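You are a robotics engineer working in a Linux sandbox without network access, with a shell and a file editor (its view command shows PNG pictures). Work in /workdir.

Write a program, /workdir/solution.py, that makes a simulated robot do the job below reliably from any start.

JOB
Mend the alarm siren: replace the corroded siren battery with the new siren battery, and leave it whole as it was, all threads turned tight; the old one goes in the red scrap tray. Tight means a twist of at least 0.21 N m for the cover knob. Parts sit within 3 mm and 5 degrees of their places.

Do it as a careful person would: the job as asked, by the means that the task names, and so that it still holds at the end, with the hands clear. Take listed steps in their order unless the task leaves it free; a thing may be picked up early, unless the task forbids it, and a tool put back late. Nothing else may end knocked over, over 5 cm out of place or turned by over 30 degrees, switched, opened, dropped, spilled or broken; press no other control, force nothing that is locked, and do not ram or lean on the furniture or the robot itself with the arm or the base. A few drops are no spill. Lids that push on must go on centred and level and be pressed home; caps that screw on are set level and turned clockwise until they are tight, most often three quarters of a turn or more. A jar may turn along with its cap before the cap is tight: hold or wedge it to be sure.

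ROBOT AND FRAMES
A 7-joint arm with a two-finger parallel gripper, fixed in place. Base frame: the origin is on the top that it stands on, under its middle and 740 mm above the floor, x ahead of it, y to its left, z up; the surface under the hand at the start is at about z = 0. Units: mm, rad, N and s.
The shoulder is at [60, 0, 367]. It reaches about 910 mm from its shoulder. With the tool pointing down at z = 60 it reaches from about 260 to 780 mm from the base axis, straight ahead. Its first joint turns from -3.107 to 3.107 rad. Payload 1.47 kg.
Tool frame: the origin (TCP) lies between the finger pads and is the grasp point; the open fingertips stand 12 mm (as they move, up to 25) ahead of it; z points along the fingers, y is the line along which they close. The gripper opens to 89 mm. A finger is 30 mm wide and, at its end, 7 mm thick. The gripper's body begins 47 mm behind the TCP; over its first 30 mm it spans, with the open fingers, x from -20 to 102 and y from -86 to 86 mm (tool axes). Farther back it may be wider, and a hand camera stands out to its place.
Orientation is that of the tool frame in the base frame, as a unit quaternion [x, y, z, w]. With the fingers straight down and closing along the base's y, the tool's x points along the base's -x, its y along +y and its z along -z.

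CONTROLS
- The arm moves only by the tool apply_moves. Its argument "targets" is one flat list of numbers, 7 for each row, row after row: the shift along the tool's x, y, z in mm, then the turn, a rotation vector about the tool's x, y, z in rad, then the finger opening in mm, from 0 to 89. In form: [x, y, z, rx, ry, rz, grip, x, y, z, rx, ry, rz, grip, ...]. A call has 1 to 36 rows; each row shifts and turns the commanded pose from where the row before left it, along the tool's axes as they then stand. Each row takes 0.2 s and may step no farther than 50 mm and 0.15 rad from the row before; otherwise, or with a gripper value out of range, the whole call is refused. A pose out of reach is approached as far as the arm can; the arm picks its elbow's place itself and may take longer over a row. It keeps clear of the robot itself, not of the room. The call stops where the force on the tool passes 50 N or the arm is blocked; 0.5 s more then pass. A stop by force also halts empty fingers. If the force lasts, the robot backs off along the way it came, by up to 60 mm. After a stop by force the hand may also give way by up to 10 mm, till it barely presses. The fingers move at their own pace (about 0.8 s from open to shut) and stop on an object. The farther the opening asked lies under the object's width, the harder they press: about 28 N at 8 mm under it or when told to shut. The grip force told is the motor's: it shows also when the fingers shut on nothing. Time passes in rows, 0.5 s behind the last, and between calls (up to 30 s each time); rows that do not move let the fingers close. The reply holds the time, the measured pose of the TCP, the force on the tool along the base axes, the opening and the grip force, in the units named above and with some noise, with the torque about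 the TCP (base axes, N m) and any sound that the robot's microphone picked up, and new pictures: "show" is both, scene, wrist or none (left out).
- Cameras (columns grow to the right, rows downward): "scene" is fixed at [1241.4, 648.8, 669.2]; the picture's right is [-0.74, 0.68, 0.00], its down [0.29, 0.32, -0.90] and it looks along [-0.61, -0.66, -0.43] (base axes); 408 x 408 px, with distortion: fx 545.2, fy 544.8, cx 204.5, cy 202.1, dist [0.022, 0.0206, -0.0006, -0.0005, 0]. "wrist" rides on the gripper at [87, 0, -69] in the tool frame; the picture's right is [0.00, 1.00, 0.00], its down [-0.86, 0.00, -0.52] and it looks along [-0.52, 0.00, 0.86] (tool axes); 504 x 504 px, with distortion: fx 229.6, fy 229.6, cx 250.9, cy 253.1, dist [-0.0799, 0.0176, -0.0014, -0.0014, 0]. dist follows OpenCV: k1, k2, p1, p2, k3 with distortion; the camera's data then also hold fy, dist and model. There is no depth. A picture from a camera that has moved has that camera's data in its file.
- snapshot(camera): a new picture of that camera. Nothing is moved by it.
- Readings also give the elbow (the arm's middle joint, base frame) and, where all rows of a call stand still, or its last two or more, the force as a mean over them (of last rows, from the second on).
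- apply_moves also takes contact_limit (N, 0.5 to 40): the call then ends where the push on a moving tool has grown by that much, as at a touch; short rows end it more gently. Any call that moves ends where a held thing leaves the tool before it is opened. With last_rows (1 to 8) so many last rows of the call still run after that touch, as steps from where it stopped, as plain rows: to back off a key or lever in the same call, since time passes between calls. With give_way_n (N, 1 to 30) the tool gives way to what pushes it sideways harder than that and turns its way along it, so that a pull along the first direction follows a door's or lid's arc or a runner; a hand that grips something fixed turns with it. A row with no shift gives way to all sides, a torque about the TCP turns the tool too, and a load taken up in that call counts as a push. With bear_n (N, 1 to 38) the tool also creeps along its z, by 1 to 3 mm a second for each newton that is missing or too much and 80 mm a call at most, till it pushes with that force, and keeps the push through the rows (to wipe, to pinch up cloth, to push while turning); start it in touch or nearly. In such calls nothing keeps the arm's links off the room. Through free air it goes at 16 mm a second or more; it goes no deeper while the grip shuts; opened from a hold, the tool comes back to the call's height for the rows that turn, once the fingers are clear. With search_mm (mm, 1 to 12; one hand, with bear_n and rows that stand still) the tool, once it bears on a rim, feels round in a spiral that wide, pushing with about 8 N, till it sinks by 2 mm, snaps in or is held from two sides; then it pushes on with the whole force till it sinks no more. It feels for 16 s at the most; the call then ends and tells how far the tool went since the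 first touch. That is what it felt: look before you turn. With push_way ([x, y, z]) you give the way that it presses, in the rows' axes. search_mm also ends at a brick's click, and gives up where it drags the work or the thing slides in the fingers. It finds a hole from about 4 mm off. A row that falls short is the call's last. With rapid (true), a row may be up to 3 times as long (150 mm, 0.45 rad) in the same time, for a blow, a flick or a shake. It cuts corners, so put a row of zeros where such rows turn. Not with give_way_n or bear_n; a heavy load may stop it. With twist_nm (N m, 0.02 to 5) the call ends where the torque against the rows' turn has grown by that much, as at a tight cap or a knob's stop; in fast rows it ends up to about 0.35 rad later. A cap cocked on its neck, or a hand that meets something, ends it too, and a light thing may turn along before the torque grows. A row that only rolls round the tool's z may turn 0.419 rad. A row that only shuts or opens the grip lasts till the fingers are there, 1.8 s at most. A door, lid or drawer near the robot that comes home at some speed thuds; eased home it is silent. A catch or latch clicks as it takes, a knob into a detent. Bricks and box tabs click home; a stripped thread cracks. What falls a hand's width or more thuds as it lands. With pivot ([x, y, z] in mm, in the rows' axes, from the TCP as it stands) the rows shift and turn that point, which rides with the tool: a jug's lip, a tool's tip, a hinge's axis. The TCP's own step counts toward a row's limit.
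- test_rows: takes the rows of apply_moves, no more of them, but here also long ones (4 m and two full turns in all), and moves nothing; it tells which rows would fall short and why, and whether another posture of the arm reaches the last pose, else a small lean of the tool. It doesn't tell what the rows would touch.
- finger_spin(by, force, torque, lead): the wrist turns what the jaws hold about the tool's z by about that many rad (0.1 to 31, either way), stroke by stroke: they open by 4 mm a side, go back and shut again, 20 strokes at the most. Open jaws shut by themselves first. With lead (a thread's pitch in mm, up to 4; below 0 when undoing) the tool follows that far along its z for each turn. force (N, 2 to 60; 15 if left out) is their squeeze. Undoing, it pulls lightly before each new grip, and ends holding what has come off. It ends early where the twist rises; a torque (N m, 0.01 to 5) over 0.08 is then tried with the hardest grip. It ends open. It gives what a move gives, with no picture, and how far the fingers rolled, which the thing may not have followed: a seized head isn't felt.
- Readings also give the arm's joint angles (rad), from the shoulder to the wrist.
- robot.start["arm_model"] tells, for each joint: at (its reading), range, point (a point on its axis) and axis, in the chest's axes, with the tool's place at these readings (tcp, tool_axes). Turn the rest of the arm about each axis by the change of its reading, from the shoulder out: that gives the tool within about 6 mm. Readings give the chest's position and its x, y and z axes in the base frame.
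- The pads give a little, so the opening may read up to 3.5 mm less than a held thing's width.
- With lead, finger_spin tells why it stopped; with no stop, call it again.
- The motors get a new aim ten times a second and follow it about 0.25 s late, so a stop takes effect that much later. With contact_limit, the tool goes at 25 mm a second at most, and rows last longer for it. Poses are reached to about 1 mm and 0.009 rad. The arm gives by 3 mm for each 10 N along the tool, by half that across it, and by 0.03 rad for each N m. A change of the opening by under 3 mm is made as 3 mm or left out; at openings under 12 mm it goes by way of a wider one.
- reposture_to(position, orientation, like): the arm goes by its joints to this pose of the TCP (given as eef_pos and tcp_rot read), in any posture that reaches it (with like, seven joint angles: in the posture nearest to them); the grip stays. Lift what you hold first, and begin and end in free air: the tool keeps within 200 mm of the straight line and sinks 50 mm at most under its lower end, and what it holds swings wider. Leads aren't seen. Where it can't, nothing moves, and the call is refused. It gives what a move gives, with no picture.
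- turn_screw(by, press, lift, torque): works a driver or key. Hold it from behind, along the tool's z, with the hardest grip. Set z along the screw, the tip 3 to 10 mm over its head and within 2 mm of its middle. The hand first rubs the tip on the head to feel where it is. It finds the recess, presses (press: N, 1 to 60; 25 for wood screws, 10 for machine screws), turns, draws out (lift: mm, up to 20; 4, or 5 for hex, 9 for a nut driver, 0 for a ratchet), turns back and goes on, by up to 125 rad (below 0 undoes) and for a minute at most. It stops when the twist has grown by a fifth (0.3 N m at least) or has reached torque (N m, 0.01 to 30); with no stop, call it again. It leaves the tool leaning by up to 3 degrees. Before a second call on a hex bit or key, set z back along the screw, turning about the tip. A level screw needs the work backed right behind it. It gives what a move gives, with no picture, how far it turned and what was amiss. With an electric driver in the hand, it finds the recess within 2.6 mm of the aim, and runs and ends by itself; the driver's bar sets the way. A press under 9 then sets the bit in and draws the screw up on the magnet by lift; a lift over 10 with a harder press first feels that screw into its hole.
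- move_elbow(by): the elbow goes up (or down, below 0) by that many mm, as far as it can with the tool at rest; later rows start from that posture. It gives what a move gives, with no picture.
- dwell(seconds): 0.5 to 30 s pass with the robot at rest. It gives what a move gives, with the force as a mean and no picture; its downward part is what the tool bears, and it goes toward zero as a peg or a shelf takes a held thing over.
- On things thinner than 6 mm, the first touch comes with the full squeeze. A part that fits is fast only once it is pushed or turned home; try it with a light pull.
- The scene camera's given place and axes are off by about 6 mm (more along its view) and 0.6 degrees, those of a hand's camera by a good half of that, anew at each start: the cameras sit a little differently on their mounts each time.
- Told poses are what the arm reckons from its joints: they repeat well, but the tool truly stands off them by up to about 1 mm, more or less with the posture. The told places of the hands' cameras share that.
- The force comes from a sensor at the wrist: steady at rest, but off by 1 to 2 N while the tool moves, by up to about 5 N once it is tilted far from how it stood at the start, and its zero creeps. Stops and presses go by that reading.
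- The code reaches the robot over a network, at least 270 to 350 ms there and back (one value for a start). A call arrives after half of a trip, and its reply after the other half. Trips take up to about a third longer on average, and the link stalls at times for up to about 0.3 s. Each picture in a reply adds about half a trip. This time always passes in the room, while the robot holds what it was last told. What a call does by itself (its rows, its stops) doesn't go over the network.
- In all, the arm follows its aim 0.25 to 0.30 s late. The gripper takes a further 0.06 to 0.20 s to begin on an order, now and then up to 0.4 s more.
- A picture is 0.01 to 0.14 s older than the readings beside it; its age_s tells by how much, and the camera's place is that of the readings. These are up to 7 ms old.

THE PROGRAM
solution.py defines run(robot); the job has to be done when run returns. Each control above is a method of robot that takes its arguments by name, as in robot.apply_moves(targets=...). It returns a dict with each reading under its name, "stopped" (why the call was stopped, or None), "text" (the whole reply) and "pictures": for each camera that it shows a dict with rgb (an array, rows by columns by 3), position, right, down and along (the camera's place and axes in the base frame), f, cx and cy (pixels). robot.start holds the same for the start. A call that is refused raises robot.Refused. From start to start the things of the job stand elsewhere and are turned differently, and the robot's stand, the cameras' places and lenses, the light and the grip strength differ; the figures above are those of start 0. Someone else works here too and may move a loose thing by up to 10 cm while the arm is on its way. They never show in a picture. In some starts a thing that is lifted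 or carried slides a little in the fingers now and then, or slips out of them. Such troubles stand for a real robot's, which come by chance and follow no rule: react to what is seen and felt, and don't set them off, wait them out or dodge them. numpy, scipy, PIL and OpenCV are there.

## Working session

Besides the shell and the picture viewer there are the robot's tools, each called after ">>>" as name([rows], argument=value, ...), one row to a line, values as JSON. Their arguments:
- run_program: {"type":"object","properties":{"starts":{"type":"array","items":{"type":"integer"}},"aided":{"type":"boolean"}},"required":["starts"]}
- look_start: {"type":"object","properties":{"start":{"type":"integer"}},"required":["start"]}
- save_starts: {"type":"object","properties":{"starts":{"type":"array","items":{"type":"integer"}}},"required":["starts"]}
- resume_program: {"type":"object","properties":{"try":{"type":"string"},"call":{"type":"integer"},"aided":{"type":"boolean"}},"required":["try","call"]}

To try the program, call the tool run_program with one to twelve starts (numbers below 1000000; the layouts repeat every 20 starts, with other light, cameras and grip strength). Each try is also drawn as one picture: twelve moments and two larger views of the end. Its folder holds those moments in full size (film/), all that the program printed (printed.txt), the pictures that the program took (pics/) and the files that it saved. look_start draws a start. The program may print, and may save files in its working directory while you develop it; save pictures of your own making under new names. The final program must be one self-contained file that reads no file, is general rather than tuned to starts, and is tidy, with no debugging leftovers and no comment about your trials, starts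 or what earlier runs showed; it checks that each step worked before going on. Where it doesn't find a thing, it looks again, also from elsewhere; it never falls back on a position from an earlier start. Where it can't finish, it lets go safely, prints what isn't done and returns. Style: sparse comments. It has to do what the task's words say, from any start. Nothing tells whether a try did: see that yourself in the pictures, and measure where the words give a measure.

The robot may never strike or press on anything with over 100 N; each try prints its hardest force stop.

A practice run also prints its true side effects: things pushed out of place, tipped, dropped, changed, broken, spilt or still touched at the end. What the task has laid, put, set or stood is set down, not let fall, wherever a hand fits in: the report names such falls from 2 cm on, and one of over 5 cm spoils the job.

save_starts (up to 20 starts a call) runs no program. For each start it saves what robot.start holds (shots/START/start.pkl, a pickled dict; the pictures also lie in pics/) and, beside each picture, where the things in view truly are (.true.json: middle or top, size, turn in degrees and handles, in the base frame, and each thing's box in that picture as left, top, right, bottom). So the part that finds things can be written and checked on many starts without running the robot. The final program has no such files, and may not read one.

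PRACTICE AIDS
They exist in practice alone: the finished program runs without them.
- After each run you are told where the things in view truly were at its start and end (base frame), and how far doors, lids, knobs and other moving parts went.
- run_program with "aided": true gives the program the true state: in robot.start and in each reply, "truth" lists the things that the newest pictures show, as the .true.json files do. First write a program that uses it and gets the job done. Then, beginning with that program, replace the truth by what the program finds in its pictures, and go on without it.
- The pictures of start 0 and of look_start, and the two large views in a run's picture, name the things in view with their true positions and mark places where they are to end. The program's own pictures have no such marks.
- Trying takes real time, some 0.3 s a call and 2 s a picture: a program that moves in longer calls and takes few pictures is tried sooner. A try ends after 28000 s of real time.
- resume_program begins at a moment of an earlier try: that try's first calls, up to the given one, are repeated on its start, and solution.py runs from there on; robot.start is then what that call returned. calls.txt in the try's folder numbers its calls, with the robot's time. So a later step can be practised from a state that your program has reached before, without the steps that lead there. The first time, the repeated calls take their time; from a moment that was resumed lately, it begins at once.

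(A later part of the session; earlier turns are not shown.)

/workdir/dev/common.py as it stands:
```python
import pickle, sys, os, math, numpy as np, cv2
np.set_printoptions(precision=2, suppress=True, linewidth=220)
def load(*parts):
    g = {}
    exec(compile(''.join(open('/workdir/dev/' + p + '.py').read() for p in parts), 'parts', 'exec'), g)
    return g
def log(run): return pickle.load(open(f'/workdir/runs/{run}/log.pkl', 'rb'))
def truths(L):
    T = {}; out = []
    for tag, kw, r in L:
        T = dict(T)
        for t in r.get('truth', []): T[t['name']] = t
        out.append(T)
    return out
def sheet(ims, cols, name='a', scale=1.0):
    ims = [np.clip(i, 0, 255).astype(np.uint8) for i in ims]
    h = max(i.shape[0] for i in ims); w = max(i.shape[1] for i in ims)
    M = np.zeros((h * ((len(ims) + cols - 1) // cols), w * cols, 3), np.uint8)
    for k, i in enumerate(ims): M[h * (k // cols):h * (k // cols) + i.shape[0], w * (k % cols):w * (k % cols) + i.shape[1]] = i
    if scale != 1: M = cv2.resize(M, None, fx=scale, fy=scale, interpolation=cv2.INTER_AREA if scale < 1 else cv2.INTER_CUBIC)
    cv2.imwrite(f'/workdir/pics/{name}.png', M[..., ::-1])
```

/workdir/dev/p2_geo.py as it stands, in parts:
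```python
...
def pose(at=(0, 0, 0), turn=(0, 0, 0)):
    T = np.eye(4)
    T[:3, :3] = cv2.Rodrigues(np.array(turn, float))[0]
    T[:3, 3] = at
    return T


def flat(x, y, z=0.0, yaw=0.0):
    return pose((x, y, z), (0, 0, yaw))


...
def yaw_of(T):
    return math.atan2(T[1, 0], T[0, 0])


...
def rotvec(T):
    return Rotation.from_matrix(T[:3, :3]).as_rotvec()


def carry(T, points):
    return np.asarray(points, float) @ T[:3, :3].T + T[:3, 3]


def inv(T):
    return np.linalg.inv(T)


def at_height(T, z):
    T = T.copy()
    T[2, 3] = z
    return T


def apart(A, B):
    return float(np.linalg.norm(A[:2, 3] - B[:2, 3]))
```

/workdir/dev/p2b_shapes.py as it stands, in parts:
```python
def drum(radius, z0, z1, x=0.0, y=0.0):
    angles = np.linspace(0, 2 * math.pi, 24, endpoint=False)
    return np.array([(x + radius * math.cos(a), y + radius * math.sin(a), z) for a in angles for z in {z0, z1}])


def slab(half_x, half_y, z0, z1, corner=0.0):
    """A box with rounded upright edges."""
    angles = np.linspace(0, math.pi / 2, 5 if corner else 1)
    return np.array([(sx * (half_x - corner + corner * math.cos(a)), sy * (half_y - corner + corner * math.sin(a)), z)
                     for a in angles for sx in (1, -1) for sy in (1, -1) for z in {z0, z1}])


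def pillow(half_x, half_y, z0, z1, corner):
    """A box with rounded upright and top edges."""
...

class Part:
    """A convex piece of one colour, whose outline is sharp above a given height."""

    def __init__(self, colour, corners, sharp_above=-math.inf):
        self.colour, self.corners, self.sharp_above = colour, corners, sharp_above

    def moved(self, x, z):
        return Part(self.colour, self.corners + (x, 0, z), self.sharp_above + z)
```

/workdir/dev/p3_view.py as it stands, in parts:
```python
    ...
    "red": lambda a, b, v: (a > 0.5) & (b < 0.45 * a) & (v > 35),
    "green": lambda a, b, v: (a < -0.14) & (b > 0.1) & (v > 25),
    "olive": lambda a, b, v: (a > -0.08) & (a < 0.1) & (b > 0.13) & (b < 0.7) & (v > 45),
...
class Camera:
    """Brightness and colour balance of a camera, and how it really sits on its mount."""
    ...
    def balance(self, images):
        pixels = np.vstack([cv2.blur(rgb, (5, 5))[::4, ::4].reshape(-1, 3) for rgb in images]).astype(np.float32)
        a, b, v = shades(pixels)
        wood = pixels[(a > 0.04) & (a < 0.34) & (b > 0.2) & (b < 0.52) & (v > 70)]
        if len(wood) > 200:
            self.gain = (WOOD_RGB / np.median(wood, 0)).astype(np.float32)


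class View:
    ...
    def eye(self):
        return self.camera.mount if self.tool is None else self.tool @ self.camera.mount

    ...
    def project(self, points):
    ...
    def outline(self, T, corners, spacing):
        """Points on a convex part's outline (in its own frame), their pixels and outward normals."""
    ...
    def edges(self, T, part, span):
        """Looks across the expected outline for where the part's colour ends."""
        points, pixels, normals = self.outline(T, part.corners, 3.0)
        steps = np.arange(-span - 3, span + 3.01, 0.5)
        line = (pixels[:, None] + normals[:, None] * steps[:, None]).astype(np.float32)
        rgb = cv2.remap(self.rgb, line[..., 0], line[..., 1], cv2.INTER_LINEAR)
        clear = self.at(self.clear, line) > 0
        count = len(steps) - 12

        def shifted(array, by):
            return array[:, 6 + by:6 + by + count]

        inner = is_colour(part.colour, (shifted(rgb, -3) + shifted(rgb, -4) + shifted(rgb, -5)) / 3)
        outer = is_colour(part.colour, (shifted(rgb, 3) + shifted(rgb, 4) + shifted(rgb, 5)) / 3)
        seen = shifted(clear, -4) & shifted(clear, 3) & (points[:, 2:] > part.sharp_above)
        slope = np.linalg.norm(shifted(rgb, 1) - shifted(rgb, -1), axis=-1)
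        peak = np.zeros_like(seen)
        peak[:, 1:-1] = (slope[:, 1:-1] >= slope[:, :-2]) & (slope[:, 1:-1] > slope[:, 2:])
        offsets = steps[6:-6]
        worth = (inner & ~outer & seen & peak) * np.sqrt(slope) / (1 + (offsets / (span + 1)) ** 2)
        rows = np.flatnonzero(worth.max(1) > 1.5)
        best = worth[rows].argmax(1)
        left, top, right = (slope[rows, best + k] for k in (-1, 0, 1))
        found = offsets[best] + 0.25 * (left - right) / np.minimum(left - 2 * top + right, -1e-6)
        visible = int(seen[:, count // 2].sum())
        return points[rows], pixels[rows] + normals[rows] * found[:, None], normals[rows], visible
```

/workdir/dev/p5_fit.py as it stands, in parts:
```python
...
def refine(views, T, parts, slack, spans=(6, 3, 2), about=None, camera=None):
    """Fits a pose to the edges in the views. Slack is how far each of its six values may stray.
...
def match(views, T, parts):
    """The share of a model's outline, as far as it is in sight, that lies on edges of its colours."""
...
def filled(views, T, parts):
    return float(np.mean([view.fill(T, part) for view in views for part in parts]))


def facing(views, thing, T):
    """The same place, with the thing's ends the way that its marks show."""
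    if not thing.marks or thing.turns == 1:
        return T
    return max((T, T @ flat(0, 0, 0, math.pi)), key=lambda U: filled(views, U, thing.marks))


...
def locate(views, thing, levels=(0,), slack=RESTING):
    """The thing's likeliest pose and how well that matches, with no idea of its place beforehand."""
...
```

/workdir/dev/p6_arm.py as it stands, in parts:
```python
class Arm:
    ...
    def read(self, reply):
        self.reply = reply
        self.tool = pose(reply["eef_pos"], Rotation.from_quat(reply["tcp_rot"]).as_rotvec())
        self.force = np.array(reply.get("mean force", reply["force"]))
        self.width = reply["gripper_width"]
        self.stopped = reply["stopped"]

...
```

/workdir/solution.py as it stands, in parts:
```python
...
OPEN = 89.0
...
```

```bash
cd /workdir/dev; cat > t8.py <<'E'
from common import *
import time
globals().update(load('p0_head', 'k_tmp', 'p2_geo', 'p2b_shapes', 'p3_view','p4_things','p5_fit'))
def tool(r): return pose(r['eef_pos'], Rotation.from_quat(r['tcp_rot']).as_rotvec())
N={'cover knob':KNOB,'siren cover':COVER,'corroded siren battery':OLD,'new siren battery':NEW}
def tp(T,n):
    t=T[n]; U=flat(*t['centre'][:2],t['foot_top_z'][0],math.radians(t['yaw']))
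    return U@flat(0,-2,0,math.pi/2) if 'battery' in n else U
def err(U,V):
    d=inv(U)@V; return '%s %5.1f'%(d[:3,3].round(1),math.degrees(yaw_of(d)))
def setup(run):
    L=log(run); TT=truths(L); cam=Camera(L[0][2]['pictures']['wrist'],tool(L[0][2]))
    cam.balance([r['pictures']['wrist']['rgb'] for tg,k,r in L if tg=='survey' and 'wrist' in r['pictures']])
    V={i:View(r['pictures']['wrist'],cam,tool(r),r['gripper_width']) for i,(tg,k,r) in enumerate(L) if 'wrist' in r['pictures']}
    sv=[V[i] for i in V if L[i][0]=='survey']; cv=[V[i] for i in V if L[i][0]=='calib']
    S,m=locate(sv,SIREN); S0=at_height(tp(TT[0],'siren cover'),0)
    S2=refine(sv+cv,S,SIREN.parts,RESTING,(8,5,3,2,2),camera=cam)
    print(run,'siren',err(S0,S),'m%.2f'%m,'->',err(S0,S2),'m%.2f'%match(sv+cv,S2,SIREN.parts),(inv(cam.told)@cam.mount)[:3,3])
    return L,TT,cam,V,sv,cv,S2
if __name__=='__main__':
  for run in sys.argv[1:]:
    L,TT,cam,V,sv,cv,S=setup(run)
    t0=time.time(); B,m=locate(sv,NEW); print(' new',err(tp(TT[9],'new siren battery'),B),'m%.2f'%m)
    B,m=locate(sv,TRAY); t=TT[9]['scrap']; print(' tray',err(flat(*t['top'][:2],0,math.radians(t['yaw'])),B),'m%.2f'%m,time.time()-t0)
    for i,v in V.items():
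        tg=L[i][0]; k,_,n=tg.partition(' ')
        if n not in N: continue
        th=N[n]; U=tp(TT[i],n)
        if k in('look','left'):
            sl=RESTING*(1,1,1,1,1,th.turns>1)
            W=refine([v],U@flat(2,-1.5,0,0.03),th.parts,sl)
            print('  ',i,tg[:16].ljust(16),'z%3d'%v.tool[2,3],err(U,W),'m%.2f'%match([v],W,th.parts),'f%.2f'%filled([v],W,th.parts),'marks',[round(filled([v],W@flat(0,0,0,a),th.marks),2) for a in (0,math.pi)] if th.marks else '')
E
python3 t8.py 012_start1 012_start3 012_start5 012_start6
```

```text
012_start1 siren [ 0.5 -0.5  0. ]  -0.5 m0.63 -> [ 0.1 -0.1  0. ]   0.3 m0.89 [-3.05  0.29  2.73]
 new [-1.   0.1  0. ]  -0.1 m0.69
 tray [-0.6  1.8  0. ]  -0.2 m0.64 0.3767554759979248
   27 left cover knob  z 67 [-0.5  0.4  0. ]   1.7 m1.00 f0.91 marks [0.58, 0.58]
   29 look siren cover z170 [-0.4 -0.1  0. ]   0.2 m0.99 f0.90 marks 
   32 look siren cover z144 [-0.1 -0.1  0. ]   0.2 m0.98 f0.86 marks 
   42 left siren cover z127 [-0.1 -0.7  0. ]   0.5 m0.98 f0.89 marks 
   46 look corroded si z169 [-1.2 -0.   0. ]   0.4 m0.67 f0.69 marks [0.5, 0.0]
   50 look corroded si z101 [-1.2 -0.   0. ]   0.2 m0.71 f0.63 marks [0.53, 0.0]
   62 left corroded si z 90 [-0.8  0.3  0. ]   0.5 m0.51 f0.60 marks [0.67, 0.0]
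   64 look new siren b z173 [-0.2  0.3  0. ]   0.2 m0.79 f0.81 marks [0.72, 0.0]
   67 look new siren b z 85 [-0.4  0.2  0. ]  -0.1 m0.89 f0.85 marks [0.83, 0.0]
   77 left new siren b z100 [-0.5  0.3  0. ]   0.3 m0.76 f0.85 marks [0.94, 0.0]
   79 look siren cover z170 [-0.2 -0.2  0. ]   0.5 m0.99 f0.85 marks 
   84 look siren cover z128 [-0.  -0.5  0. ]   0.4 m0.98 f0.90 marks 
   89 look siren cover z169 [-0.5 -0.2  0. ]   0.7 m0.99 f0.86 marks 
   91 look siren cover z127 [-0.6 -0.   0. ]   0.6 m0.98 f0.88 marks 
   106 left siren cover z143 [-0.1 -0.1  0. ]   0.5 m0.98 f0.86 marks 
   108 look cover knob  z170 [-1.   0.9  0. ]   1.7 m1.00 f0.96 marks [0.0, 0.0]
   113 look cover knob  z 68 [-0.5  0.6  0. ]   1.7 m1.00 f0.92 marks [0.67, 0.67]
012_start3 siren [0.4 3.2 0. ]   1.0 m0.27 -> [0.6 0.2 0. ]  -0.1 m0.88 [ 3.    3.46 -2.48]
 new [ 0.3 -0.1  0. ]   0.4 m0.68
 tray [-1.2 -2.2  0. ]  -0.4 m0.53 0.7916309833526611
   27 left cover knob  z 69 [-0.5 -0.   0. ]   1.7 m1.00 f0.93 marks [0.69, 0.69]
   29 look siren cover z170 [ 0.3 -0.2  0. ]  -0.1 m0.99 f0.83 marks 
   31 look siren cover z143 [ 0.4 -0.1  0. ]  -0.1 m0.98 f0.79 marks 
   43 left siren cover z127 [0.3 0.  0. ]   0.0 m0.98 f0.84 marks 
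   47 look corroded si z170 [-0.4 -0.3  0. ]  -0.2 m0.76 f0.71 marks [0.39, 0.0]
   49 look corroded si z101 [-1.2 -0.2  0. ]   0.0 m0.71 f0.65 marks [0.53, 0.0]
   60 left corroded si z 88 [-1.6 -0.6  0. ]  -0.2 m0.47 f0.59 marks [0.58, 0.0]
   62 look new siren b z170 [ 0.6 -0.1  0. ]   0.2 m0.78 f0.92 marks [0.47, 0.0]
   65 look new siren b z 84 [ 1.  -0.2  0. ]   0.2 m0.91 f0.91 marks [0.92, 0.0]
   78 left new siren b z100 [ 1.2 -0.9  0. ]  -0.1 m0.71 f0.92 marks [0.86, 0.0]
   80 look siren cover z171 [-0.   0.4  0. ]   0.1 m1.00 f0.74 marks 
   85 look siren cover z128 [-0.   0.5  0. ]   0.1 m0.98 f0.81 marks 
   98 left siren cover z143 [0.1 0.1 0. ]   0.1 m0.99 f0.87 marks 
   100 look cover knob  z170 [-0.8  0.1  0. ]   1.7 m1.00 f0.96 marks [0.11, 0.11]
   105 look cover knob  z 68 [-0.5 -0.2  0. ]   1.7 m1.00 f0.94 marks [0.64, 0.64]
   109 look cover knob  z169 [-0.8  0.5  0. ]   1.7 m1.00 f0.98 marks [0.0, 0.0]
   111 look cover knob  z 68 [-0.9  0.   0. ]   1.7 m1.00 f0.91 marks [0.72, 0.72]
012_start5 siren [ 0.4 -0.5  0. ]  -0.1 m0.40 -> [ 0.4 -0.4  0. ]  -0.2 m0.90 [-0.45 -3.51  4.94]
 new [0.3 0.1 0. ]  -0.0 m0.72
 tray [-2.4  1.8  0. ] 179.2 m0.64 0.8765661716461182
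   24 left cover knob  z 68 [-0.4 -0.5  0. ]   1.7 m1.00 f0.90 marks [0.69, 0.69]
   26 look siren cover z171 [-0.1 -0.5  0. ]  -0.2 m0.99 f0.85 marks 
   28 look siren cover z144 [-0.1 -0.8  0. ]  -0.2 m0.98 f0.75 marks 
   38 left siren cover z127 [-0.5 -0.5  0. ]   0.1 m0.98 f0.87 marks 
   42 look corroded si z169 [-1.1  0.1  0. ]  -0.1 m0.75 f0.65 marks [0.53, 0.0]
   44 look corroded si z101 [-2.5  0.1  0. ]   0.1 m0.72 f0.59 marks [0.5, 0.0]
   57 left corroded si z 89 [-0.3  1.   0. ]   0.1 m0.64 f0.61 marks [0.61, 0.0]
   59 look new siren b z169 [ 0.3 -1.5  0. ]   0.2 m0.97 f0.96 marks [0.81, 0.0]
   64 look new siren b z 85 [ 0.4 -0.8  0. ]   0.2 m0.99 f0.93 marks [0.86, 0.0]
   74 left new siren b z 99 [-0.4  0.4  0. ]  -0.4 m0.74 f0.94 marks [0.86, 0.0]
   76 look siren cover z169 [-0.2 -0.   0. ]   0.1 m0.99 f0.85 marks 
   79 look siren cover z128 [-0.5 -0.2  0. ]  -0.0 m0.98 f0.83 marks 
   93 left siren cover z144 [-0.2 -0.9  0. ]  -0.1 m0.98 f0.80 marks 
   95 look cover knob  z170 [-0.2 -0.9  0. ]   1.7 m1.00 f0.92 marks [0.06, 0.06]
   100 look cover knob  z 68 [-0.4 -1.   0. ]   1.7 m1.00 f0.86 marks [0.75, 0.75]
012_start6 siren [0.1 0.7 0. ]   0.2 m0.66 -> [-0.4  0.5  0. ]  -0.1 m0.88 [-0.13 -1.99  6.05]
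 new [0.2 0.6 0. ]  -0.7 m0.76
 tray [-3.7  1.7  0. ] 179.9 m0.71 0.6306471824645996
   25 left cover knob  z 70 [ 0.4 -0.2  0. ]   1.7 m1.00 f0.86 marks [0.69, 0.69]
   27 look siren cover z170 [-0.9 -0.   0. ]  -0.1 m0.98 f0.86 marks 
   30 look siren cover z143 [-0.5  0.5  0. ]  -0.1 m0.98 f0.90 marks 
   40 left siren cover z128 [-0.8 -0.1  0. ]  -0.1 m0.98 f0.85 marks 
   44 look corroded si z170 [-3.1  0.6  0. ]   0.1 m0.77 f0.75 marks [0.31, 0.0]
   49 look corroded si z101 [-1.1  0.4  0. ]   0.2 m0.72 f0.63 marks [0.53, 0.0]
   59 left corroded si z 94 [-1.3  0.4  0. ]  -0.6 m0.57 f0.72 marks [0.64, 0.0]
   61 look new siren b z170 [2.4 0.  0. ]  -0.1 m0.78 f0.97 marks [0.5, 0.0]
   66 look new siren b z 85 [0.3 0.1 0. ]  -0.3 m0.98 f0.93 marks [0.86, 0.0]
   78 left new siren b z100 [5.5 1.4 0. ]   0.1 m0.61 f0.95 marks [0.28, 0.0]
   80 look siren cover z171 [-0.5  0.3  0. ]  -0.0 m0.99 f0.79 marks 
   82 look siren cover z129 [-0.7  0.2  0. ]   0.0 m0.98 f0.88 marks 
   94 left siren cover z148 [-0.5 -0.2  0. ]  -0.3 m0.98 f0.85 marks 
   96 look cover knob  z169 [-0.4 -0.1  0. ]   1.7 m1.00 f0.96 marks [0.19, 0.19]
   98 look cover knob  z 68 [1. 0. 0.]   1.7 m1.00 f0.93 marks [0.69, 0.69]
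   100 look cover knob  z169 [0.8 0.6 0. ]   1.7 m0.94 f0.98 marks [0.11, 0.11]
   104 look cover knob  z 68 [ 0.9 -0.2  0. ]   1.7 m1.00 f0.90 marks [0.75, 0.72]
```

```bash
cd /workdir/dev; cat > t9.py <<'E'
from t8 import *
def overlay(v,T,parts,zoom=3,span=2,size=130):
    c=v.project(carry(T,parts[0].corners).mean(0)); im=cv2.resize(v.rgb,None,fx=zoom,fy=zoom,interpolation=cv2.INTER_CUBIC)
    f=lambda u: tuple(np.round((u+.5)*zoom-.5).astype(int).tolist())
    for p in parts:
        for u in v.outline(T,p.corners,3)[1]: cv2.circle(im,f(u),1,(0,0,255),-1)
        for u in v.edges(T,p,span)[1]: cv2.circle(im,f(u),1,(255,255,0),-1)
    x,y=np.clip(np.round((c-size/2)*zoom).astype(int),0,(504-size)*zoom)
    return im[y:y+size*zoom,x:x+size*zoom]
if __name__=='__main__':
    ims=[]
    for run,idx in (('012_start6',(44,49,59,61,66,78)),('012_start3',(49,51,62,67,76,78))):
        L,TT,cam,V,sv,cv,S=setup(run)
        for i in idx:
            n=L[i][0].partition(' ')[2]; th=N[n]; ims.append(overlay(V[i],tp(TT[i],n),th.parts,span=4,size=160))
    sheet(ims,4,scale=0.85)
E
python3 t9.py
```

```text
012_start6 siren [0.1 0.7 0. ]   0.2 m0.66 -> [-0.4  0.5  0. ]  -0.1 m0.88 [-0.13 -1.99  6.05]
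012_start3 siren [0.4 3.2 0. ]   1.0 m0.27 -> [0.6 0.2 0. ]  -0.1 m0.88 [ 3.    3.46 -2.48]
```

View /workdir/pics/a.png

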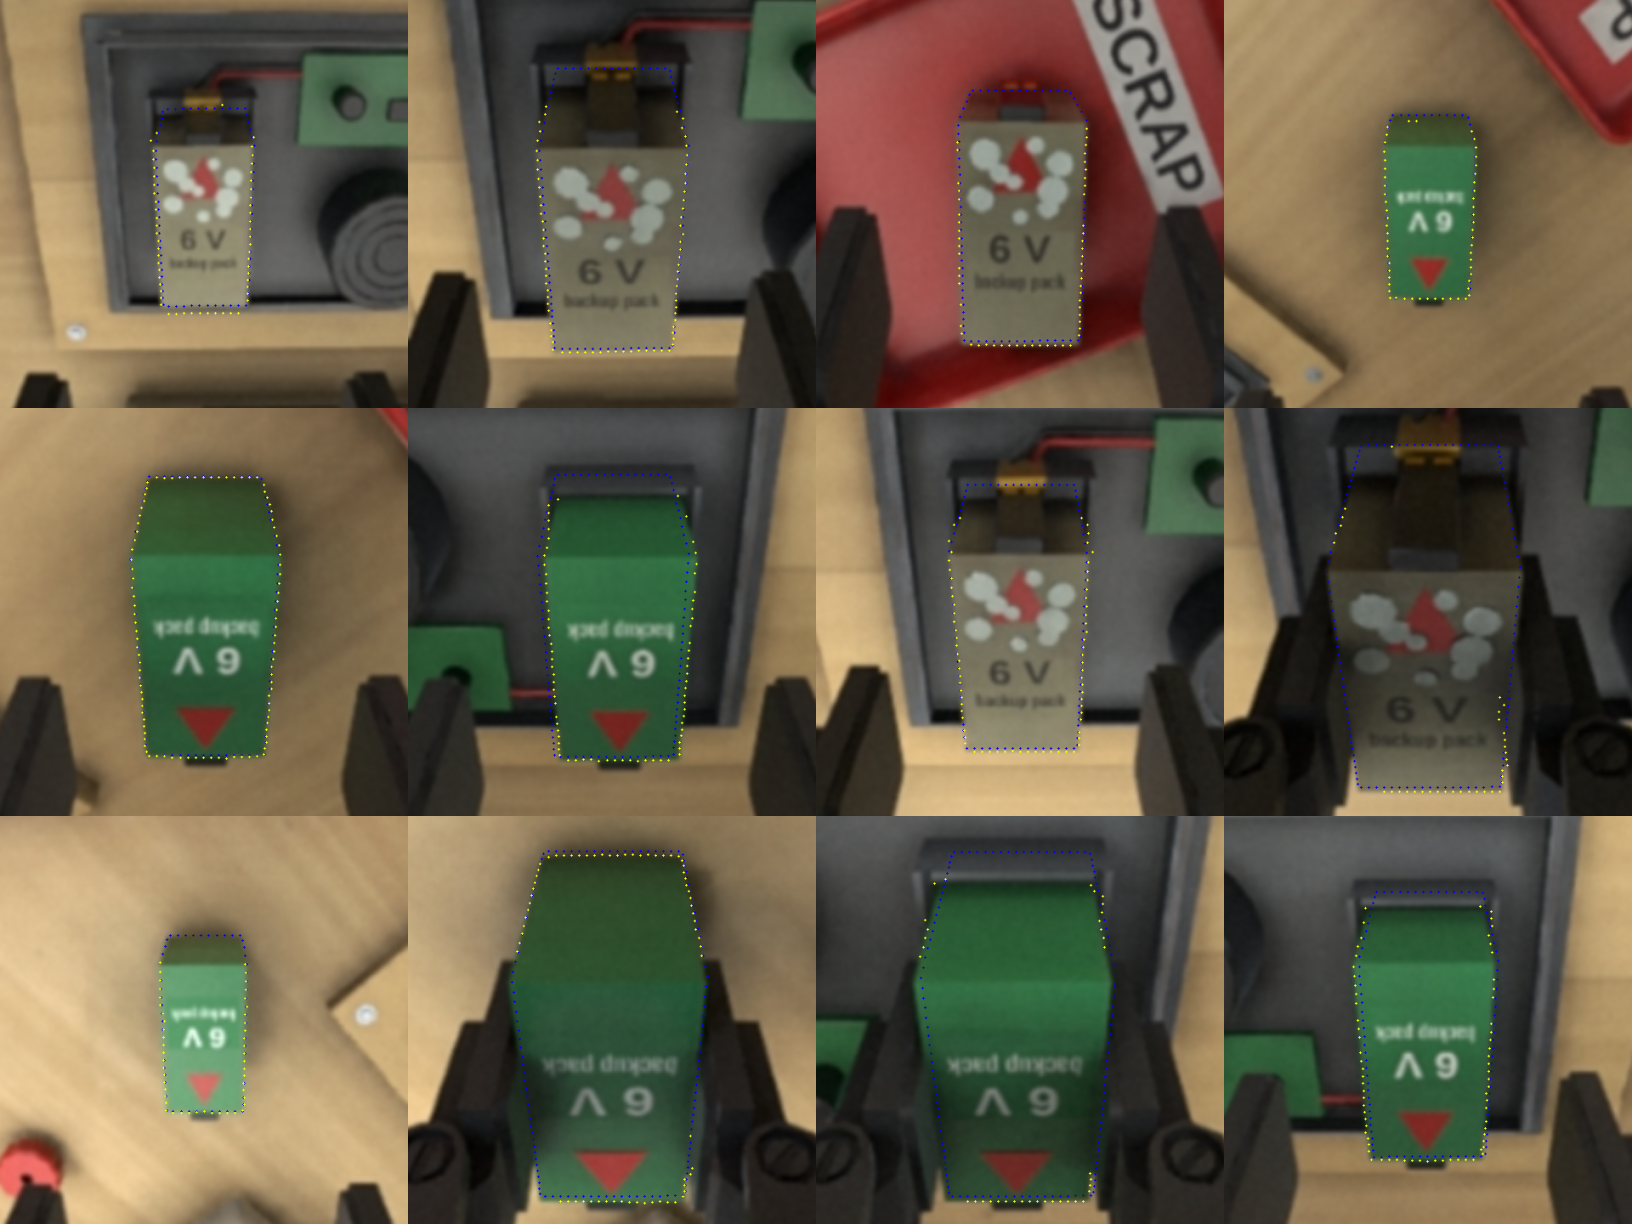

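```bash
cd /workdir/dev; cat > t10.py <<'E'
from t8 import *
D=[]
for run in ('012_start1','012_start3','012_start5','012_start6'):
    L,TT,cam,V,sv,cv,S=setup(run)
    for i,v in V.items():
        if L[i][0] in('look new siren battery','take new siren battery') and v.tool[2,3]<100: D.append((v,tp(TT[i],'new siren battery')))
def model(q): return [Part('green',slab(q[0],q[1],0,44)),Part('red',np.array([(q[2],-q[3],44),(q[2],q[3],44),(q[4],0,44)]))]
q=np.array([29,15,12,7,26.]); 
Ts=[refine([v],T,model(q)[:1],RESTING) for v,T in D]
print([err(T,U) for (v,T),U in zip(D,Ts)])
for it in range(3):
    P=model(q); obs=[]
    for (v,_),T in zip(D,Ts):
        for k,p in enumerate(P):
            pts,px,n,vis=v.edges(T,p,3); obs.append((v,T,k,pts,px,n))
    def res(z):
        out=[]
        for v,T,k,pts,px,n in obs:
            if k==0: w=pts*(z[0]/q[0],z[1]/q[1],1)
            else: w=np.column_stack([z[2]+(pts[:,0]-q[2])*(z[4]-z[2])/(q[4]-q[2]),pts[:,1]*z[3]/q[3],pts[:,2]])
            out.append(((v.project(carry(T,w))-px)*n).sum(1))
        return np.concatenate(out)
    r=least_squares(res,q,loss='soft_l1',f_scale=.4); q=r.x; print(q,np.median(abs(r.fun)))
E
python3 t10.py | tail -4
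```

```text
['[-0.4  0.2  0. ]  -0.1', '[-0.5  0.   0. ]   0.4', '[ 1.  -0.2  0. ]   0.2', '[ 1.  -0.3  0. ]   0.0', '[ 0.4 -0.8  0. ]   0.2', '[ 1.  -0.2  0. ]   0.7', '[0.3 0.1 0. ]  -0.3', '[0.5 0.2 0. ]  -0.0']
[29.22 15.15 12.3   6.99 27.03] 0.20013522657442578
[29.23 15.15 12.45  6.75 27.31] 0.2556724609200185
[29.23 15.14 12.41  6.84 27.21] 0.2558848252382286
```

```bash
cd /workdir/dev; python3 - <<'E'
s=open('p2b_shapes.py').read()
a=s.index('class Part:')
s=s[:a]+'''class Part:
    """A convex piece of one colour. The lowest band of its outline may be too vague to fit."""

    def __init__(self, colour, corners, vague=0.0):
        self.colour, self.corners, self.vague = colour, corners, vague

    def moved(self, x, z):
        return Part(self.colour, self.corners + (x, 0, z), self.vague)


'''
open('p2b_shapes.py','w').write(s)
s=open('p3_view.py').read()
s=s.replace("(points[:, 2:] > part.sharp_above)","sharp[:, None]").replace("        count = len(steps) - 12\n","        sharp = carry(T, points)[:, 2] >= carry(T, part.corners)[:, 2].min() + part.vague - 0.01\n        count = len(steps) - 12\n")
s=s.replace('"green": lambda a, b, v: (a < -0.14) & (b > 0.1) & (v > 25)','"green": lambda a, b, v: (a < -0.1) & (b > 0.1) & (v > 25)')
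open('p3_view.py','w').write(s)
E
cat > p4_things.py <<'E'
class Thing:
    """A model, searched for by its first part. Its frame lies in the middle of its underside.

    The mark tells its ends apart. The fingers close along y, with the TCP at grip.
    """

    def __init__(self, name, parts, mark=None, in_hand=None, turns=36, grip=(0, 0, 0), width=0.0, opening=OPEN):
        self.name, self.parts, self.mark, self.in_hand, self.turns = name, parts, mark, in_hand or parts, turns
        self.grip, self.width, self.opening = np.array(grip, float), width, opening
        self.corners = np.vstack([part.corners for part in parts])
        self.middle = (parts[0].corners.min(0) + parts[0].corners.max(0)) / 2
        self.radius = np.linalg.norm(self.corners[:, :2], axis=1).max()


PACK = slab(29.2, 15.15, 0, 44)
ARROW = Part("red", np.array([(12.4, -6.8, 44), (12.4, 6.8, 44), (27.2, 0, 44)]))
OLD = Thing("corroded battery", [Part("olive", PACK, 17)], ARROW, grip=(0, 0, 43), width=30, opening=52)
NEW = Thing("new battery", [Part("green", PACK, 17), ARROW], ARROW, [Part("green", PACK), ARROW],
            grip=(0, 0, 43), width=30, opening=52)
KNOB = Thing("cover knob", [Part("red", drum(15.5, 0, 16.6), 12), Part("black", drum(3, 18.3, 18.3))],
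             turns=1, grip=(0, 0, 26.5), width=32, opening=52)
COVER = Thing("siren cover", [Part("orange", pillow(21.4, 21.4, 60, 86, 4.5), 18).moved(-10, 0),
                              Part("white", pillow(94.4, 59.4, 0, 60, 2.2), 52)],
              grip=(-10, 0, 86), width=44, opening=75)
TRAY = Thing("scrap tray", [Part("red", slab(60, 75, 0, 30, 8))])

COVER_SEAT, KNOB_SEAT, KNOB_START = flat(0, 0, 16), flat(62, 0, 76), flat(62, 0, 82)
SCREWS = [Part("steel", drum(4.24, 14, 14, x, y)) for x in (-113.9, 113.9) for y in (-73.9, 73.9)]
SIREN = Thing("siren", [part.moved(0, 16) for part in COVER.parts] + [part.moved(62, 76) for part in KNOB.parts] + SCREWS)
BASE_SHAPES = [slab(124, 84, 0, 14), slab(95, 60, 14, 45), drum(8, 14, 88, 62)]


E
python3 - <<'E'
s=open('p5_fit.py').read()
s=s.replace("if not thing.marks or thing.turns == 1:","if thing.mark is None:").replace("filled(views, U, thing.marks)","filled(views, U, [thing.mark])").replace("the way that its marks show","the way that its mark shows")
open('p5_fit.py','w').write(s)
s=open('t8.py').read()
s=s.replace("th.marks),2) for a in (0,math.pi)] if th.marks","[th.mark]),2) for a in (0,math.pi)] if th.mark")
open('t8.py','w').write(s)
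E
cat > t11.py <<'E'
from t8 import *
for run in sys.argv[1:]:
    L,TT,cam,V,sv,cv,S=setup(run)
    for i,v in V.items():
        tg=L[i][0]; k,_,n=tg.partition(' ')
        if n not in N or k not in('take','carry','set') or v.width<15: continue
        th=N[n]; U=tp(TT[i],n); Ht=inv(v.tool)@U
        R=np.round(Ht[:3,:3]) if th is not KNOB else np.diag([1.,-1,-1])
        H=np.eye(4); H[:3,:3]=R; H=H@pose(-th.grip)
        W=refine([v],v.tool@H,th.in_hand,np.array([2,0.7,4,0.01,0.03,0.01]),(10,6,3,2),about=v.tool)
        h=inv(v.tool)@W
        print('  ',i,tg[:12].ljust(12),'true',(Ht[:3,3]-H[:3,3]).round(1),'fit',(h[:3,3]-H[:3,3]).round(1),np.degrees(rotvec(h@inv(H))).round(1),'tilt',TT[i][n]['tilt'],'m%.2f'%match([v],W,th.in_hand))
E
python3 t11.py 012_start1 012_start3 012_start5 012_start6
```

```text
012_start1 siren [ 0.5 -0.5  0. ]  -0.5 m0.63 -> [ 0.1 -0.1  0. ]   0.3 m0.89 [-3.05  0.29  2.73]
   20 carry cover  true [-0.8 -0.3  0.2] fit [-0.7 -0.   0.1] [-0.1 -1.7 -0. ] tilt 0 m1.00
   21 carry cover  true [0.1 0.3 0. ] fit [-0.6 -0.   0. ] [ 0.  -1.9 -0. ] tilt 0 m0.77
   23 carry cover  true [0.1 0.2 0.1] fit [-0.7 -0.   0.1] [-0.1 -1.7 -0. ] tilt 0 m1.00
   25 set cover kn true [-0.5  0.2  0.2] fit [-0.8  0.   0.2] [-0. -2. -0.] tilt 0 m0.83
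   34 take siren c true [10.4  0.5 -0.2] fit [ 9.5 -0.1 -0.4] [-0.  -0.2 -0.3] tilt 0 m0.59
   35 carry siren  true [10.4 -0.4  0.5] fit [10.3 -0.  -0.6] [-0.2 -0.3 -0.3] tilt 0 m0.83
   36 carry siren  true [10.4  0.3 -0.2] fit [3.2 1.1 1.1] [-0.6  1.4 -1.4] tilt 0 m0.43
   38 carry siren  true [ 9.4 -0.4 -0.1] fit [3.3 1.1 1.1] [-0.5  1.4 -1.4] tilt 0 m0.42
   40 set siren co true [10.  -0.3 -0.7] fit [ 9.3 -0.1 -0.4] [ 0.  -0.4 -0.3] tilt 0 m0.58
   52 take corrode true [-0.7 -0.4 -0.9] fit [-0.4  0.2 -1.8] [ 0.  -0.1 -0.1] tilt 0 m0.59
   53 carry corrod true [-0.8 -0.8 -1.1] fit [-0.5  1.9 -1.7] [ 0.  -0.1 -0.1] tilt 0 m0.43
   54 carry corrod true [-0.2  0.1  3. ] fit [0.1 0.2 2.3] [ 0.   0.1 -0. ] tilt 0 m0.55
   58 carry corrod true [-0.1 -0.3  3.1] fit [ 1.8 -0.2  1.2] [-0.   0.2 -0.5] tilt 0 m0.53
   60 set corroded true [-0.1  0.2  3.3] fit [0.2 0.1 2.2] [ 0.   0.1 -0. ] tilt 0 m0.53
   69 take new sir true [-0.4 -0.1 -0.2] fit [-0.5 -0.1 -0.7] [ 0.1  0.3 -0.5] tilt 0 m0.84
   70 carry new si true [ 0.6 -0.4  0. ] fit [-0.6 -0.  -0.6] [ 0.   0.2 -0.5] tilt 0 m0.86
   71 carry new si true [ 0.4 -0.3 -0. ] fit [-0.5 -0.  -0.7] [ 0.   0.3 -0.5] tilt 1 m0.85
   73 carry new si true [-0.1  0.1  0.2] fit [-0.4 -0.1 -0.7] [ 0.   0.3 -0.5] tilt 1 m0.85
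   75 set new sire true [-0.3  0.  -0.1] fit [ 0.8  0.1 -1.4] [-0.2  0.8 -0.7] tilt 0 m0.62
   86 take siren c true [10.3  0.4 -0.8] fit [ 9.7  0.3 -1.1] [-0.4 -0.2 -0.7] tilt 0 m0.88
   93 take siren c true [10.2 -0.1 -0.3] fit [ 9.8 -0.1 -0.3] [ 0.1 -0.3 -0.6] tilt 0 m0.58
   94 carry siren  true [10.1 -0.  -0.4] fit [3.5 1.1 1. ] [-0.5  1.5 -1.8] tilt 0 m0.43
   95 carry siren  true [10.1  0.3  0.4] fit [10.6 -0.  -0.6] [-0.  -0.5 -0.6] tilt 0 m0.83
   99 carry siren  true [10.8 -0.5  0.3] fit [10.5 -0.  -0.6] [-0.  -0.5 -0.6] tilt 0 m0.83
   104 set siren co true [9.9 0.1 0.2] fit [ 9.9 -0.  -0.4] [-0.  -0.3 -0.5] tilt 0 m0.58
   115 take cover k true [ 0.8  0.2 -0.2] fit [-0.8  0.   0. ] [-0.1 -2.  -0. ] tilt 0 m1.00
   116 carry cover  true [ 0.2 -0.6 -0.7] fit [-0.7 -0.  -0. ] [-0. -2. -0.] tilt 0 m1.00
   117 carry cover  true [ 0.6 -0.1 -0.3] fit [-0.7 -0.  -0.1] [-0.  -1.9 -0. ] tilt 0 m1.00
   119 carry cover  true [-0.   0.1 -0.6] fit [-0.7 -0.  -0. ] [-0. -2. -0.] tilt 0 m1.00
   121 set cover kn true [ 0.1  0.1 -0.3] fit [-0.8 -0.   0. ] [-0.1 -2.  -0. ] tilt 0 m1.00
012_start3 siren [0.4 3.2 0. ]   1.0 m0.27 -> [0.6 0.2 0. ]  -0.1 m0.88 [ 3.    3.46 -2.48]
   20 carry cover  true [-0.8 -0.2  0.4] fit [-0.6 -0.3  0.3] [ 0.1 -0.7 -0. ] tilt 1 m0.97
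   21 carry cover  true [-0.3  0.2  0.7] fit [-0.2 -0.3  0.1] [ 0.1 -0.4 -0. ] tilt 1 m0.97
   23 carry cover  true [-0.3  0.   1.2] fit [-0.2 -0.3  0. ] [ 0.1 -0.5 -0. ] tilt 1 m0.97
   25 set cover kn true [-0.2 -0.6  0.5] fit [-0.1 -0.2 -0.1] [ 0.1 -0.5 -0. ] tilt 1 m0.94
   33 take siren c true [10.   0.  -0.4] fit [ 9.7  0.1 -0.9] [-0.3 -0.4  0. ] tilt 0 m0.96
   34 carry siren  true [10.   0.7 -0.1] fit [ 9.6  0.2 -0.9] [-0.5 -0.4  0. ] tilt 0 m0.90
   35 carry siren  true [10.4  0.  -0.4] fit [ 9.6  0.2 -0.8] [-0.6 -0.4  0.1] tilt 0 m0.89
   39 carry siren  true [ 9.8  0.3 -0.2] fit [ 9.6  0.1 -0.8] [-0.2 -0.4  0. ] tilt 0 m0.95
   41 set siren co true [10.2 -0.1 -0.5] fit [ 9.7  0.2 -0.9] [-0.5 -0.3  0. ] tilt 0 m0.95
   51 take corrode true [ 0.3 -0.4  0.2] fit [-0.8 -0.4  0. ] [-0.1 -0.2  0.1] tilt 0 m0.70
   52 carry corrod true [-0.2  0.   0.3] fit [-0.5 -0.2 -0.1] [ 0.  -0.2 -0.2] tilt 0 m0.49
   53 carry corrod true [ 0.2 -0.2  0.3] fit [-0.4 -0.6 -0.2] [-0.  -0.2 -0. ] tilt 0 m0.48
   56 carry corrod true [ 0.  -0.5  0.2] fit [-0.4 -0.6 -0.2] [ 0.  -0.2 -0. ] tilt 0 m0.49
   58 set corroded true [ 0.6 -0.6  0.2] fit [-0.2 -0.1 -0.3] [-0.   0.   0.1] tilt 0 m0.37
   67 take new sir true [ 0.6 -0.1 -0.8] fit [-0.  -0.2 -1.6] [0.1 0.6 0.2] tilt 0 m0.92
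   68 carry new si true [ 0.5 -1.  -0.7] fit [-0.6 -0.3 -1.2] [0.2 0.5 0.1] tilt 0 m0.92
   69 carry new si true [ 0.3 -0.3 -0.7] fit [-0.3 -0.3 -1.3] [0.2 0.9 0.1] tilt 0 m0.63
   74 carry new si true [ 0.5  0.1 -0.4] fit [-0.3 -0.2 -1.6] [-0.   0.3  0.2] tilt 0 m0.64
   76 set new sire true [ 0.3  0.6 -0.6] fit [ 1.1 -0.6 -2.2] [0.3 1.4 0.1] tilt 0 m0.55
   87 take siren c true [10.5 -0.1 -0.4] fit [10.1  0.4 -0.9] [-0.6 -0.1 -0. ] tilt 0 m0.95
   88 carry siren  true [ 9.9  0.3 -0.6] fit [10.   0.2 -0.9] [-0.3 -0.2 -0. ] tilt 0 m0.88
   89 carry siren  true [10.3 -0.3 -0.5] fit [ 9.3  0.2 -0.6] [-0.4  0.   0. ] tilt 0 m0.62
   92 carry siren  true [10.9  0.  -0.1] fit [10.   0.3 -1. ] [-0.5 -0.1 -0. ] tilt 0 m0.94
   96 set siren co true [10.2 -0.5 -0.2] fit [10.1  0.3 -1. ] [-0.7 -0.1 -0. ] tilt 0 m0.95
   113 take cover k true [0.2 0.  0.2] fit [ 0.2 -0.2 -0.4] [ 0.  -0.9  0. ] tilt 0 m1.00
   114 carry cover  true [ 0.5 -0.4 -0. ] fit [ 0.1 -0.3 -0.4] [ 0.1 -0.9  0. ] tilt 0 m1.00
   115 carry cover  true [0.7 0.4 0.3] fit [-0.2 -0.3 -0.2] [ 0.1 -1.2  0. ] tilt 0 m1.00
   117 carry cover  true [ 0.2 -0.6  0.2] fit [-0.4 -0.3 -0. ] [ 0.1 -1.2  0. ] tilt 1 m0.97
   119 set cover kn true [ 0.6  0.1 -0. ] fit [ 0.1 -0.2 -0.4] [ 0.1 -0.7  0. ] tilt 0 m1.00
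012_start5 siren [ 0.4 -0.5  0. ]  -0.1 m0.40 -> [ 0.4 -0.4  0. ]  -0.2 m0.90 [-0.45 -3.51  4.94]
   17 carry cover  true [-0.1 -0.   0.5] fit [ 0.   0.1 -0.4] [ 0.  -1.6  0. ] tilt 1 m0.90
   18 carry cover  true [0.4 0.7 0. ] fit [-0.   0.  -0.4] [-0.  -1.4  0. ] tilt 0 m1.00
   20 carry cover  true [-0.1  0.8  0.1] fit [ 0.   0.  -0.4] [-0.  -1.4  0. ] tilt 0 m1.00
   22 set cover kn true [-0.3  1.1  0.1] fit [ 0.1  0.  -0.5] [-0.  -1.5  0. ] tilt 0 m1.00
   30 take siren c true [ 9.4  0.8 -0.3] fit [ 8.9  0.1 -0.3] [-0.  -0.1 -0. ] tilt 0 m0.56
   31 carry siren  true [10.4  0.4 -0. ] fit [ 8.8  0.1 -0.3] [-0.1 -0.1 -0. ] tilt 0 m0.57
   32 carry siren  true [10.4  0.2 -0.2] fit [ 8.9  0.1 -0.3] [ 0.  -0.1  0. ] tilt 0 m0.56
   34 carry siren  true [9.7 0.1 0.3] fit [ 9.8  0.1 -0.5] [-0.  -0.3  0. ] tilt 0 m0.79
   36 set siren co true [9.7 0.3 0.1] fit [ 9.7  0.1 -0.5] [-0.  -0.4  0.1] tilt 0 m0.78
   46 take corrode true [ 0.1  0.3 -0.7] fit [-0.3  0.1 -1.7] [-0.1 -0.1  0. ] tilt 0 m0.50
   47 carry corrod true [-0.3  0.2 -0.9] fit [-1.   0.1 -1.2] [ 0.  -0.3  0. ] tilt 0 m0.97
   48 carry corrod true [-0.7  0.6 -0.8] fit [-0.6  2.8 -1.5] [-0.  -0.2 -0. ] tilt 1 m0.56
   53 carry corrod true [-0.6  1.5 -0.2] fit [-0.6  1.6 -1.5] [ 0.1 -0.1 -0.1] tilt 0 m0.61
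   55 set corroded true [-1.3  1.  -0.8] fit [-0.3  0.1 -1.6] [-0.  -0.1 -0. ] tilt 0 m0.74
   66 take new sir true [ 0.2  0.5 -0.8] fit [-0.2  0.1 -1.6] [-0.1  0.8  0.5] tilt 0 m0.93
   67 carry new si true [-0.2  0.3 -0.7] fit [-0.3  0.1 -1.5] [-0.1  0.6  0.6] tilt 0 m0.95
   68 carry new si true [-0.8  0.2 -1.2] fit [-0.2  0.2 -1.6] [-0.1  0.4  0.5] tilt 0 m0.90
   70 carry new si true [-0.6  0.4 -1.3] fit [-0.1  0.1 -1.6] [-0.   0.6  0.4] tilt 0 m0.89
   72 set new sire true [-0.7 -0.1 -0.9] fit [ 2.2 -0.1 -2.8] [-0.   0.9 -0.4] tilt 0 m0.59
   81 take siren c true [10.3  0.3 -0.4] fit [10.7  0.1 -0.7] [-0.2 -0.2 -0.2] tilt 0 m0.84
   82 carry siren  true [10.2  0.8  0.2] fit [ 9.9  0.1 -0.4] [-0.1 -0.  -0.1] tilt 0 m0.58
   83 carry siren  true [10.5  0.3 -0.4] fit [10.7  0.2 -0.7] [-0.3 -0.2 -0.1] tilt 0 m0.87
   88 carry siren  true [10.3  0.4  0.5] fit [ 9.9  0.1 -0.4] [-0.1 -0.  -0.1] tilt 0 m0.59
   91 set siren co true [10.6  1.2  0.2] fit [ 9.6  0.1 -0.5] [ 0.1 -0.2 -0. ] tilt 0 m0.57
   102 take cover k true [ 0.5  1.5 -0. ] fit [-0.3  0.  -0.5] [ 0.  -1.9  0. ] tilt 0 m1.00
   103 carry cover  true [ 0.7  0.8 -0.2] fit [-0.5  0.  -0.4] [ 0.  -1.9  0. ] tilt 0 m1.00
   104 carry cover  true [ 0.8  0.7 -0. ] fit [-0.3  0.  -0.5] [ 0.1 -1.9  0. ] tilt 0 m0.97
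   107 carry cover  true [ 0.9  0.2 -0.2] fit [-0.4  0.  -0.4] [ 0. -2.  0.] tilt 0 m1.00
   110 set cover kn true [ 0.6  0.3 -1.1] fit [-0.5  0.  -1. ] [ 0.1 -2.9  0. ] tilt 0 m1.00
012_start6 siren [0.1 0.7 0. ]   0.2 m0.66 -> [-0.4  0.5  0. ]  -0.1 m0.88 [-0.13 -1.99  6.05]
   18 carry cover  true [ 0.5 -0.3  2.4] fit [0.2 0.2 1.3] [ 0.  -1.1 -0. ] tilt 1 m0.97
   19 carry cover  true [-0.3  0.5  1.9] fit [0.2 0.2 1.2] [ 0.  -1.1 -0. ] tilt 0 m0.97
   21 carry cover  true [-0.7  0.   2.2] fit [-0.2  0.2  1.5] [ 0.  -1.2  0. ] tilt 0 m0.91
   23 set cover kn true [-0.3  0.1  1.7] fit [-0.3  0.2  1.6] [ 0.  -1.1 -0. ] tilt 0 m0.91
   32 take siren c true [11.1 -0.2 -0.4] fit [11.   0.3 -0.2] [-0.   0.2 -0. ] tilt 0 m0.64
   33 carry siren  true [10.9  0.4 -0. ] fit [ 4.8 -0.5  0.6] [0.4 2.  1.2] tilt 0 m0.40
   34 carry siren  true [11.1  0.4  0.6] fit [10.9  0.2 -0.3] [ 0.1  0.1 -0. ] tilt 0 m0.65
   36 carry siren  true [10.9 -0.1  0.3] fit [10.9  0.2 -0.2] [ 0.   0.2 -0. ] tilt 0 m0.67
   38 set siren co true [10.5  0.2  0.2] fit [10.8  0.3 -0.3] [-0.1 -0.   0. ] tilt 0 m0.67
   51 take corrode true [ 0.2  0.7 -0.4] fit [-0.2 -0.1 -0.9] [ 0.1 -0.1 -0. ] tilt 0 m0.65
   52 carry corrod true [ 0.7  0.3 -0.2] fit [-0.8  0.2 -0.6] [-0.1 -0.2  0. ] tilt 0 m0.69
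   53 carry corrod true [-8.7  0.6  6.3] fit [-1.3  1.5 -0.2] [ 0.  -0.3  0. ] tilt 16 m0.37
   55 carry corrod true [-11.3   0.1   6.5] fit [-0.8  0.2 -0.5] [ 0.1 -0.2 -0. ] tilt 20 m0.29
   57 set corroded true [-10.4   0.3   6.2] fit [-1.   2.1 -0.5] [ 0.  -0.2  0. ] tilt 20 m0.18
   68 take new sir true [ 0.2  0.1 -0.1] fit [-0.1  0.3 -0.6] [-0.1  0.5  0.2] tilt 0 m0.96
   69 carry new si true [ 0.1 -0.6  0. ] fit [-0.2  0.3 -0.5] [-0.1  0.5  0.2] tilt 0 m0.96
   70 carry new si true [ 0.8 -0.3  0.2] fit [ 0.   0.2 -0.7] [-0.   0.6  0.2] tilt 0 m0.81
   74 carry new si true [ 0.8 -1.   0.1] fit [ 0.1  0.3 -0.7] [-0.1  0.6  0.1] tilt 0 m0.88
   76 set new sire true [ 0.3 -0.6 -0.3] fit [ 0.8  0.3 -1.1] [-0.1  0.8  0.2] tilt 0 m0.53
   84 take siren c true [8.7 0.3 0.8] fit [8.8 0.6 0.9] [-0.2 -0.3  0.3] tilt 0 m0.66
   85 carry siren  true [9.4 0.2 0.9] fit [8.8 0.6 0.9] [-0.2 -0.4  0.3] tilt 0 m0.66
   86 carry siren  true [8.8 0.2 5.9] fit [ 2.9 -0.9  6.3] [0.3 0.9 1. ] tilt 1 m0.38
   89 carry siren  true [ 8.8 -0.1  4.7] fit [0.5 0.2 4.7] [-0.1 -0.5  0.3] tilt 0 m0.29
   92 set siren co true [9.3 0.2 4.7] fit [1.8 0.3 4.6] [-0.1 -0.5  0.1] tilt 0 m0.36
   106 take cover k true [ 0.3  0.2 -0.5] fit [-0.2  0.2  0.1] [-0.1 -2.4 -0. ] tilt 0 m1.00
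   107 carry cover  true [ 0.9  0.3 -0.5] fit [-0.3  0.2  0.1] [-0.  -2.3 -0. ] tilt 0 m1.00
   108 carry cover  true [ 1.1  0.6 -0.5] fit [-0.1  0.2  0. ] [-0.  -2.1 -0. ] tilt 1 m1.00
   111 carry cover  true [ 1.5  0.  -0.2] fit [-0.4  0.2  0.1] [-0.1 -2.6 -0. ] tilt 1 m1.00
   114 set cover kn true [ 1.1  0.4 -0.6] fit [-0.3  0.3  0. ] [-0. -3.  0.] tilt 1 m1.00
```

```bash
cd /workdir/dev; cat > t12.py <<'E'
from t8 import *
D=[]
for run in ('012_start1','012_start3','012_start5','012_start6'):
    L,TT,cam,V,sv,cv,S=setup(run)
    for i,v in V.items():
        if L[i][0] in('look cover knob','left cover knob','carry cover knob') and (v.tool[2,3]<100 or 'carry' in L[i][0]): D.append((v,tp(TT[i],'cover knob'),L[i][0][:4]))
for zr,zh in ((16.6,18.3),(16.6,17.6),(17,18),(17.2,17.8),(17.5,18)):
    P=[Part("red", drum(15.5, 0, zr), 12), Part("black", drum(3, zh, zh))]; E={}
    for v,T,k in D:
        W=refine([v],T,P,np.array([3,3,0,0,0,0]),about=v.tool); W2=refine([v],T,P,np.array([3,3,3,0,0,0]),about=v.tool);  W3=refine([v],T,P,np.array([3,3,3,0,.03,0]),about=v.tool)
        f=lambda W:(inv(v.tool)@W)[:3,3]-(inv(v.tool)@T)[:3,3]
        E.setdefault(k,[]).append([f(W)[0],*f(W2)[[0,2]],math.degrees(rotvec(inv(v.tool)@W3@inv(T)@v.tool)[1])])
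    print(zr,zh,{k:(np.mean(e,0).round(2).tolist(),np.std(e,0).round(2).tolist()) for k,e in E.items()})
E
python3 t12.py | tail -5
```

```text
16.6 18.3 {'carr': ([-0.61, 1.75, -1.83, -1.55], [0.58, 0.89, 0.69, 0.48]), 'left': ([-0.01, 0.51, -0.67, 0.04], [0.39, 0.15, 0.41, 0.17]), 'look': ([0.0, 0.49, -0.69, -0.03], [0.51, 0.34, 0.35, 0.12])}
16.6 17.6 {'carr': ([-1.02, -0.8, -0.17, 0.09], [0.58, 0.35, 0.34, 0.39]), 'left': ([-0.25, -0.2, -0.07, 0.84], [0.4, 0.13, 0.42, 0.23]), 'look': ([-0.24, -0.24, 0.02, 0.63], [0.54, 0.43, 0.28, 0.37])}
17 18 {'carr': ([-0.51, -0.71, 0.17, 0.11], [0.57, 0.35, 0.39, 0.36]), 'left': ([0.05, -0.15, 0.26, 0.88], [0.39, 0.08, 0.42, 0.2]), 'look': ([0.04, -0.18, 0.33, 0.59], [0.51, 0.41, 0.35, 0.36])}
17.2 17.8 {'carr': ([-0.46, -2.24, 1.41, 0.89], [0.59, 0.51, 0.44, 0.61]), 'left': ([0.13, -0.53, 0.78, 1.78], [0.39, 0.12, 0.5, 0.41]), 'look': ([0.08, -0.5, 0.82, 1.35], [0.51, 0.52, 0.37, 0.67])}
17.5 18 {'carr': ([-0.11, -2.6, 1.96, 1.14], [0.59, 0.54, 0.47, 0.7]), 'left': ([0.36, -0.62, 1.16, 1.96], [0.42, 0.09, 0.48, 0.28]), 'look': ([0.29, -0.51, 1.11, 1.63], [0.51, 0.53, 0.38, 0.76])}
```

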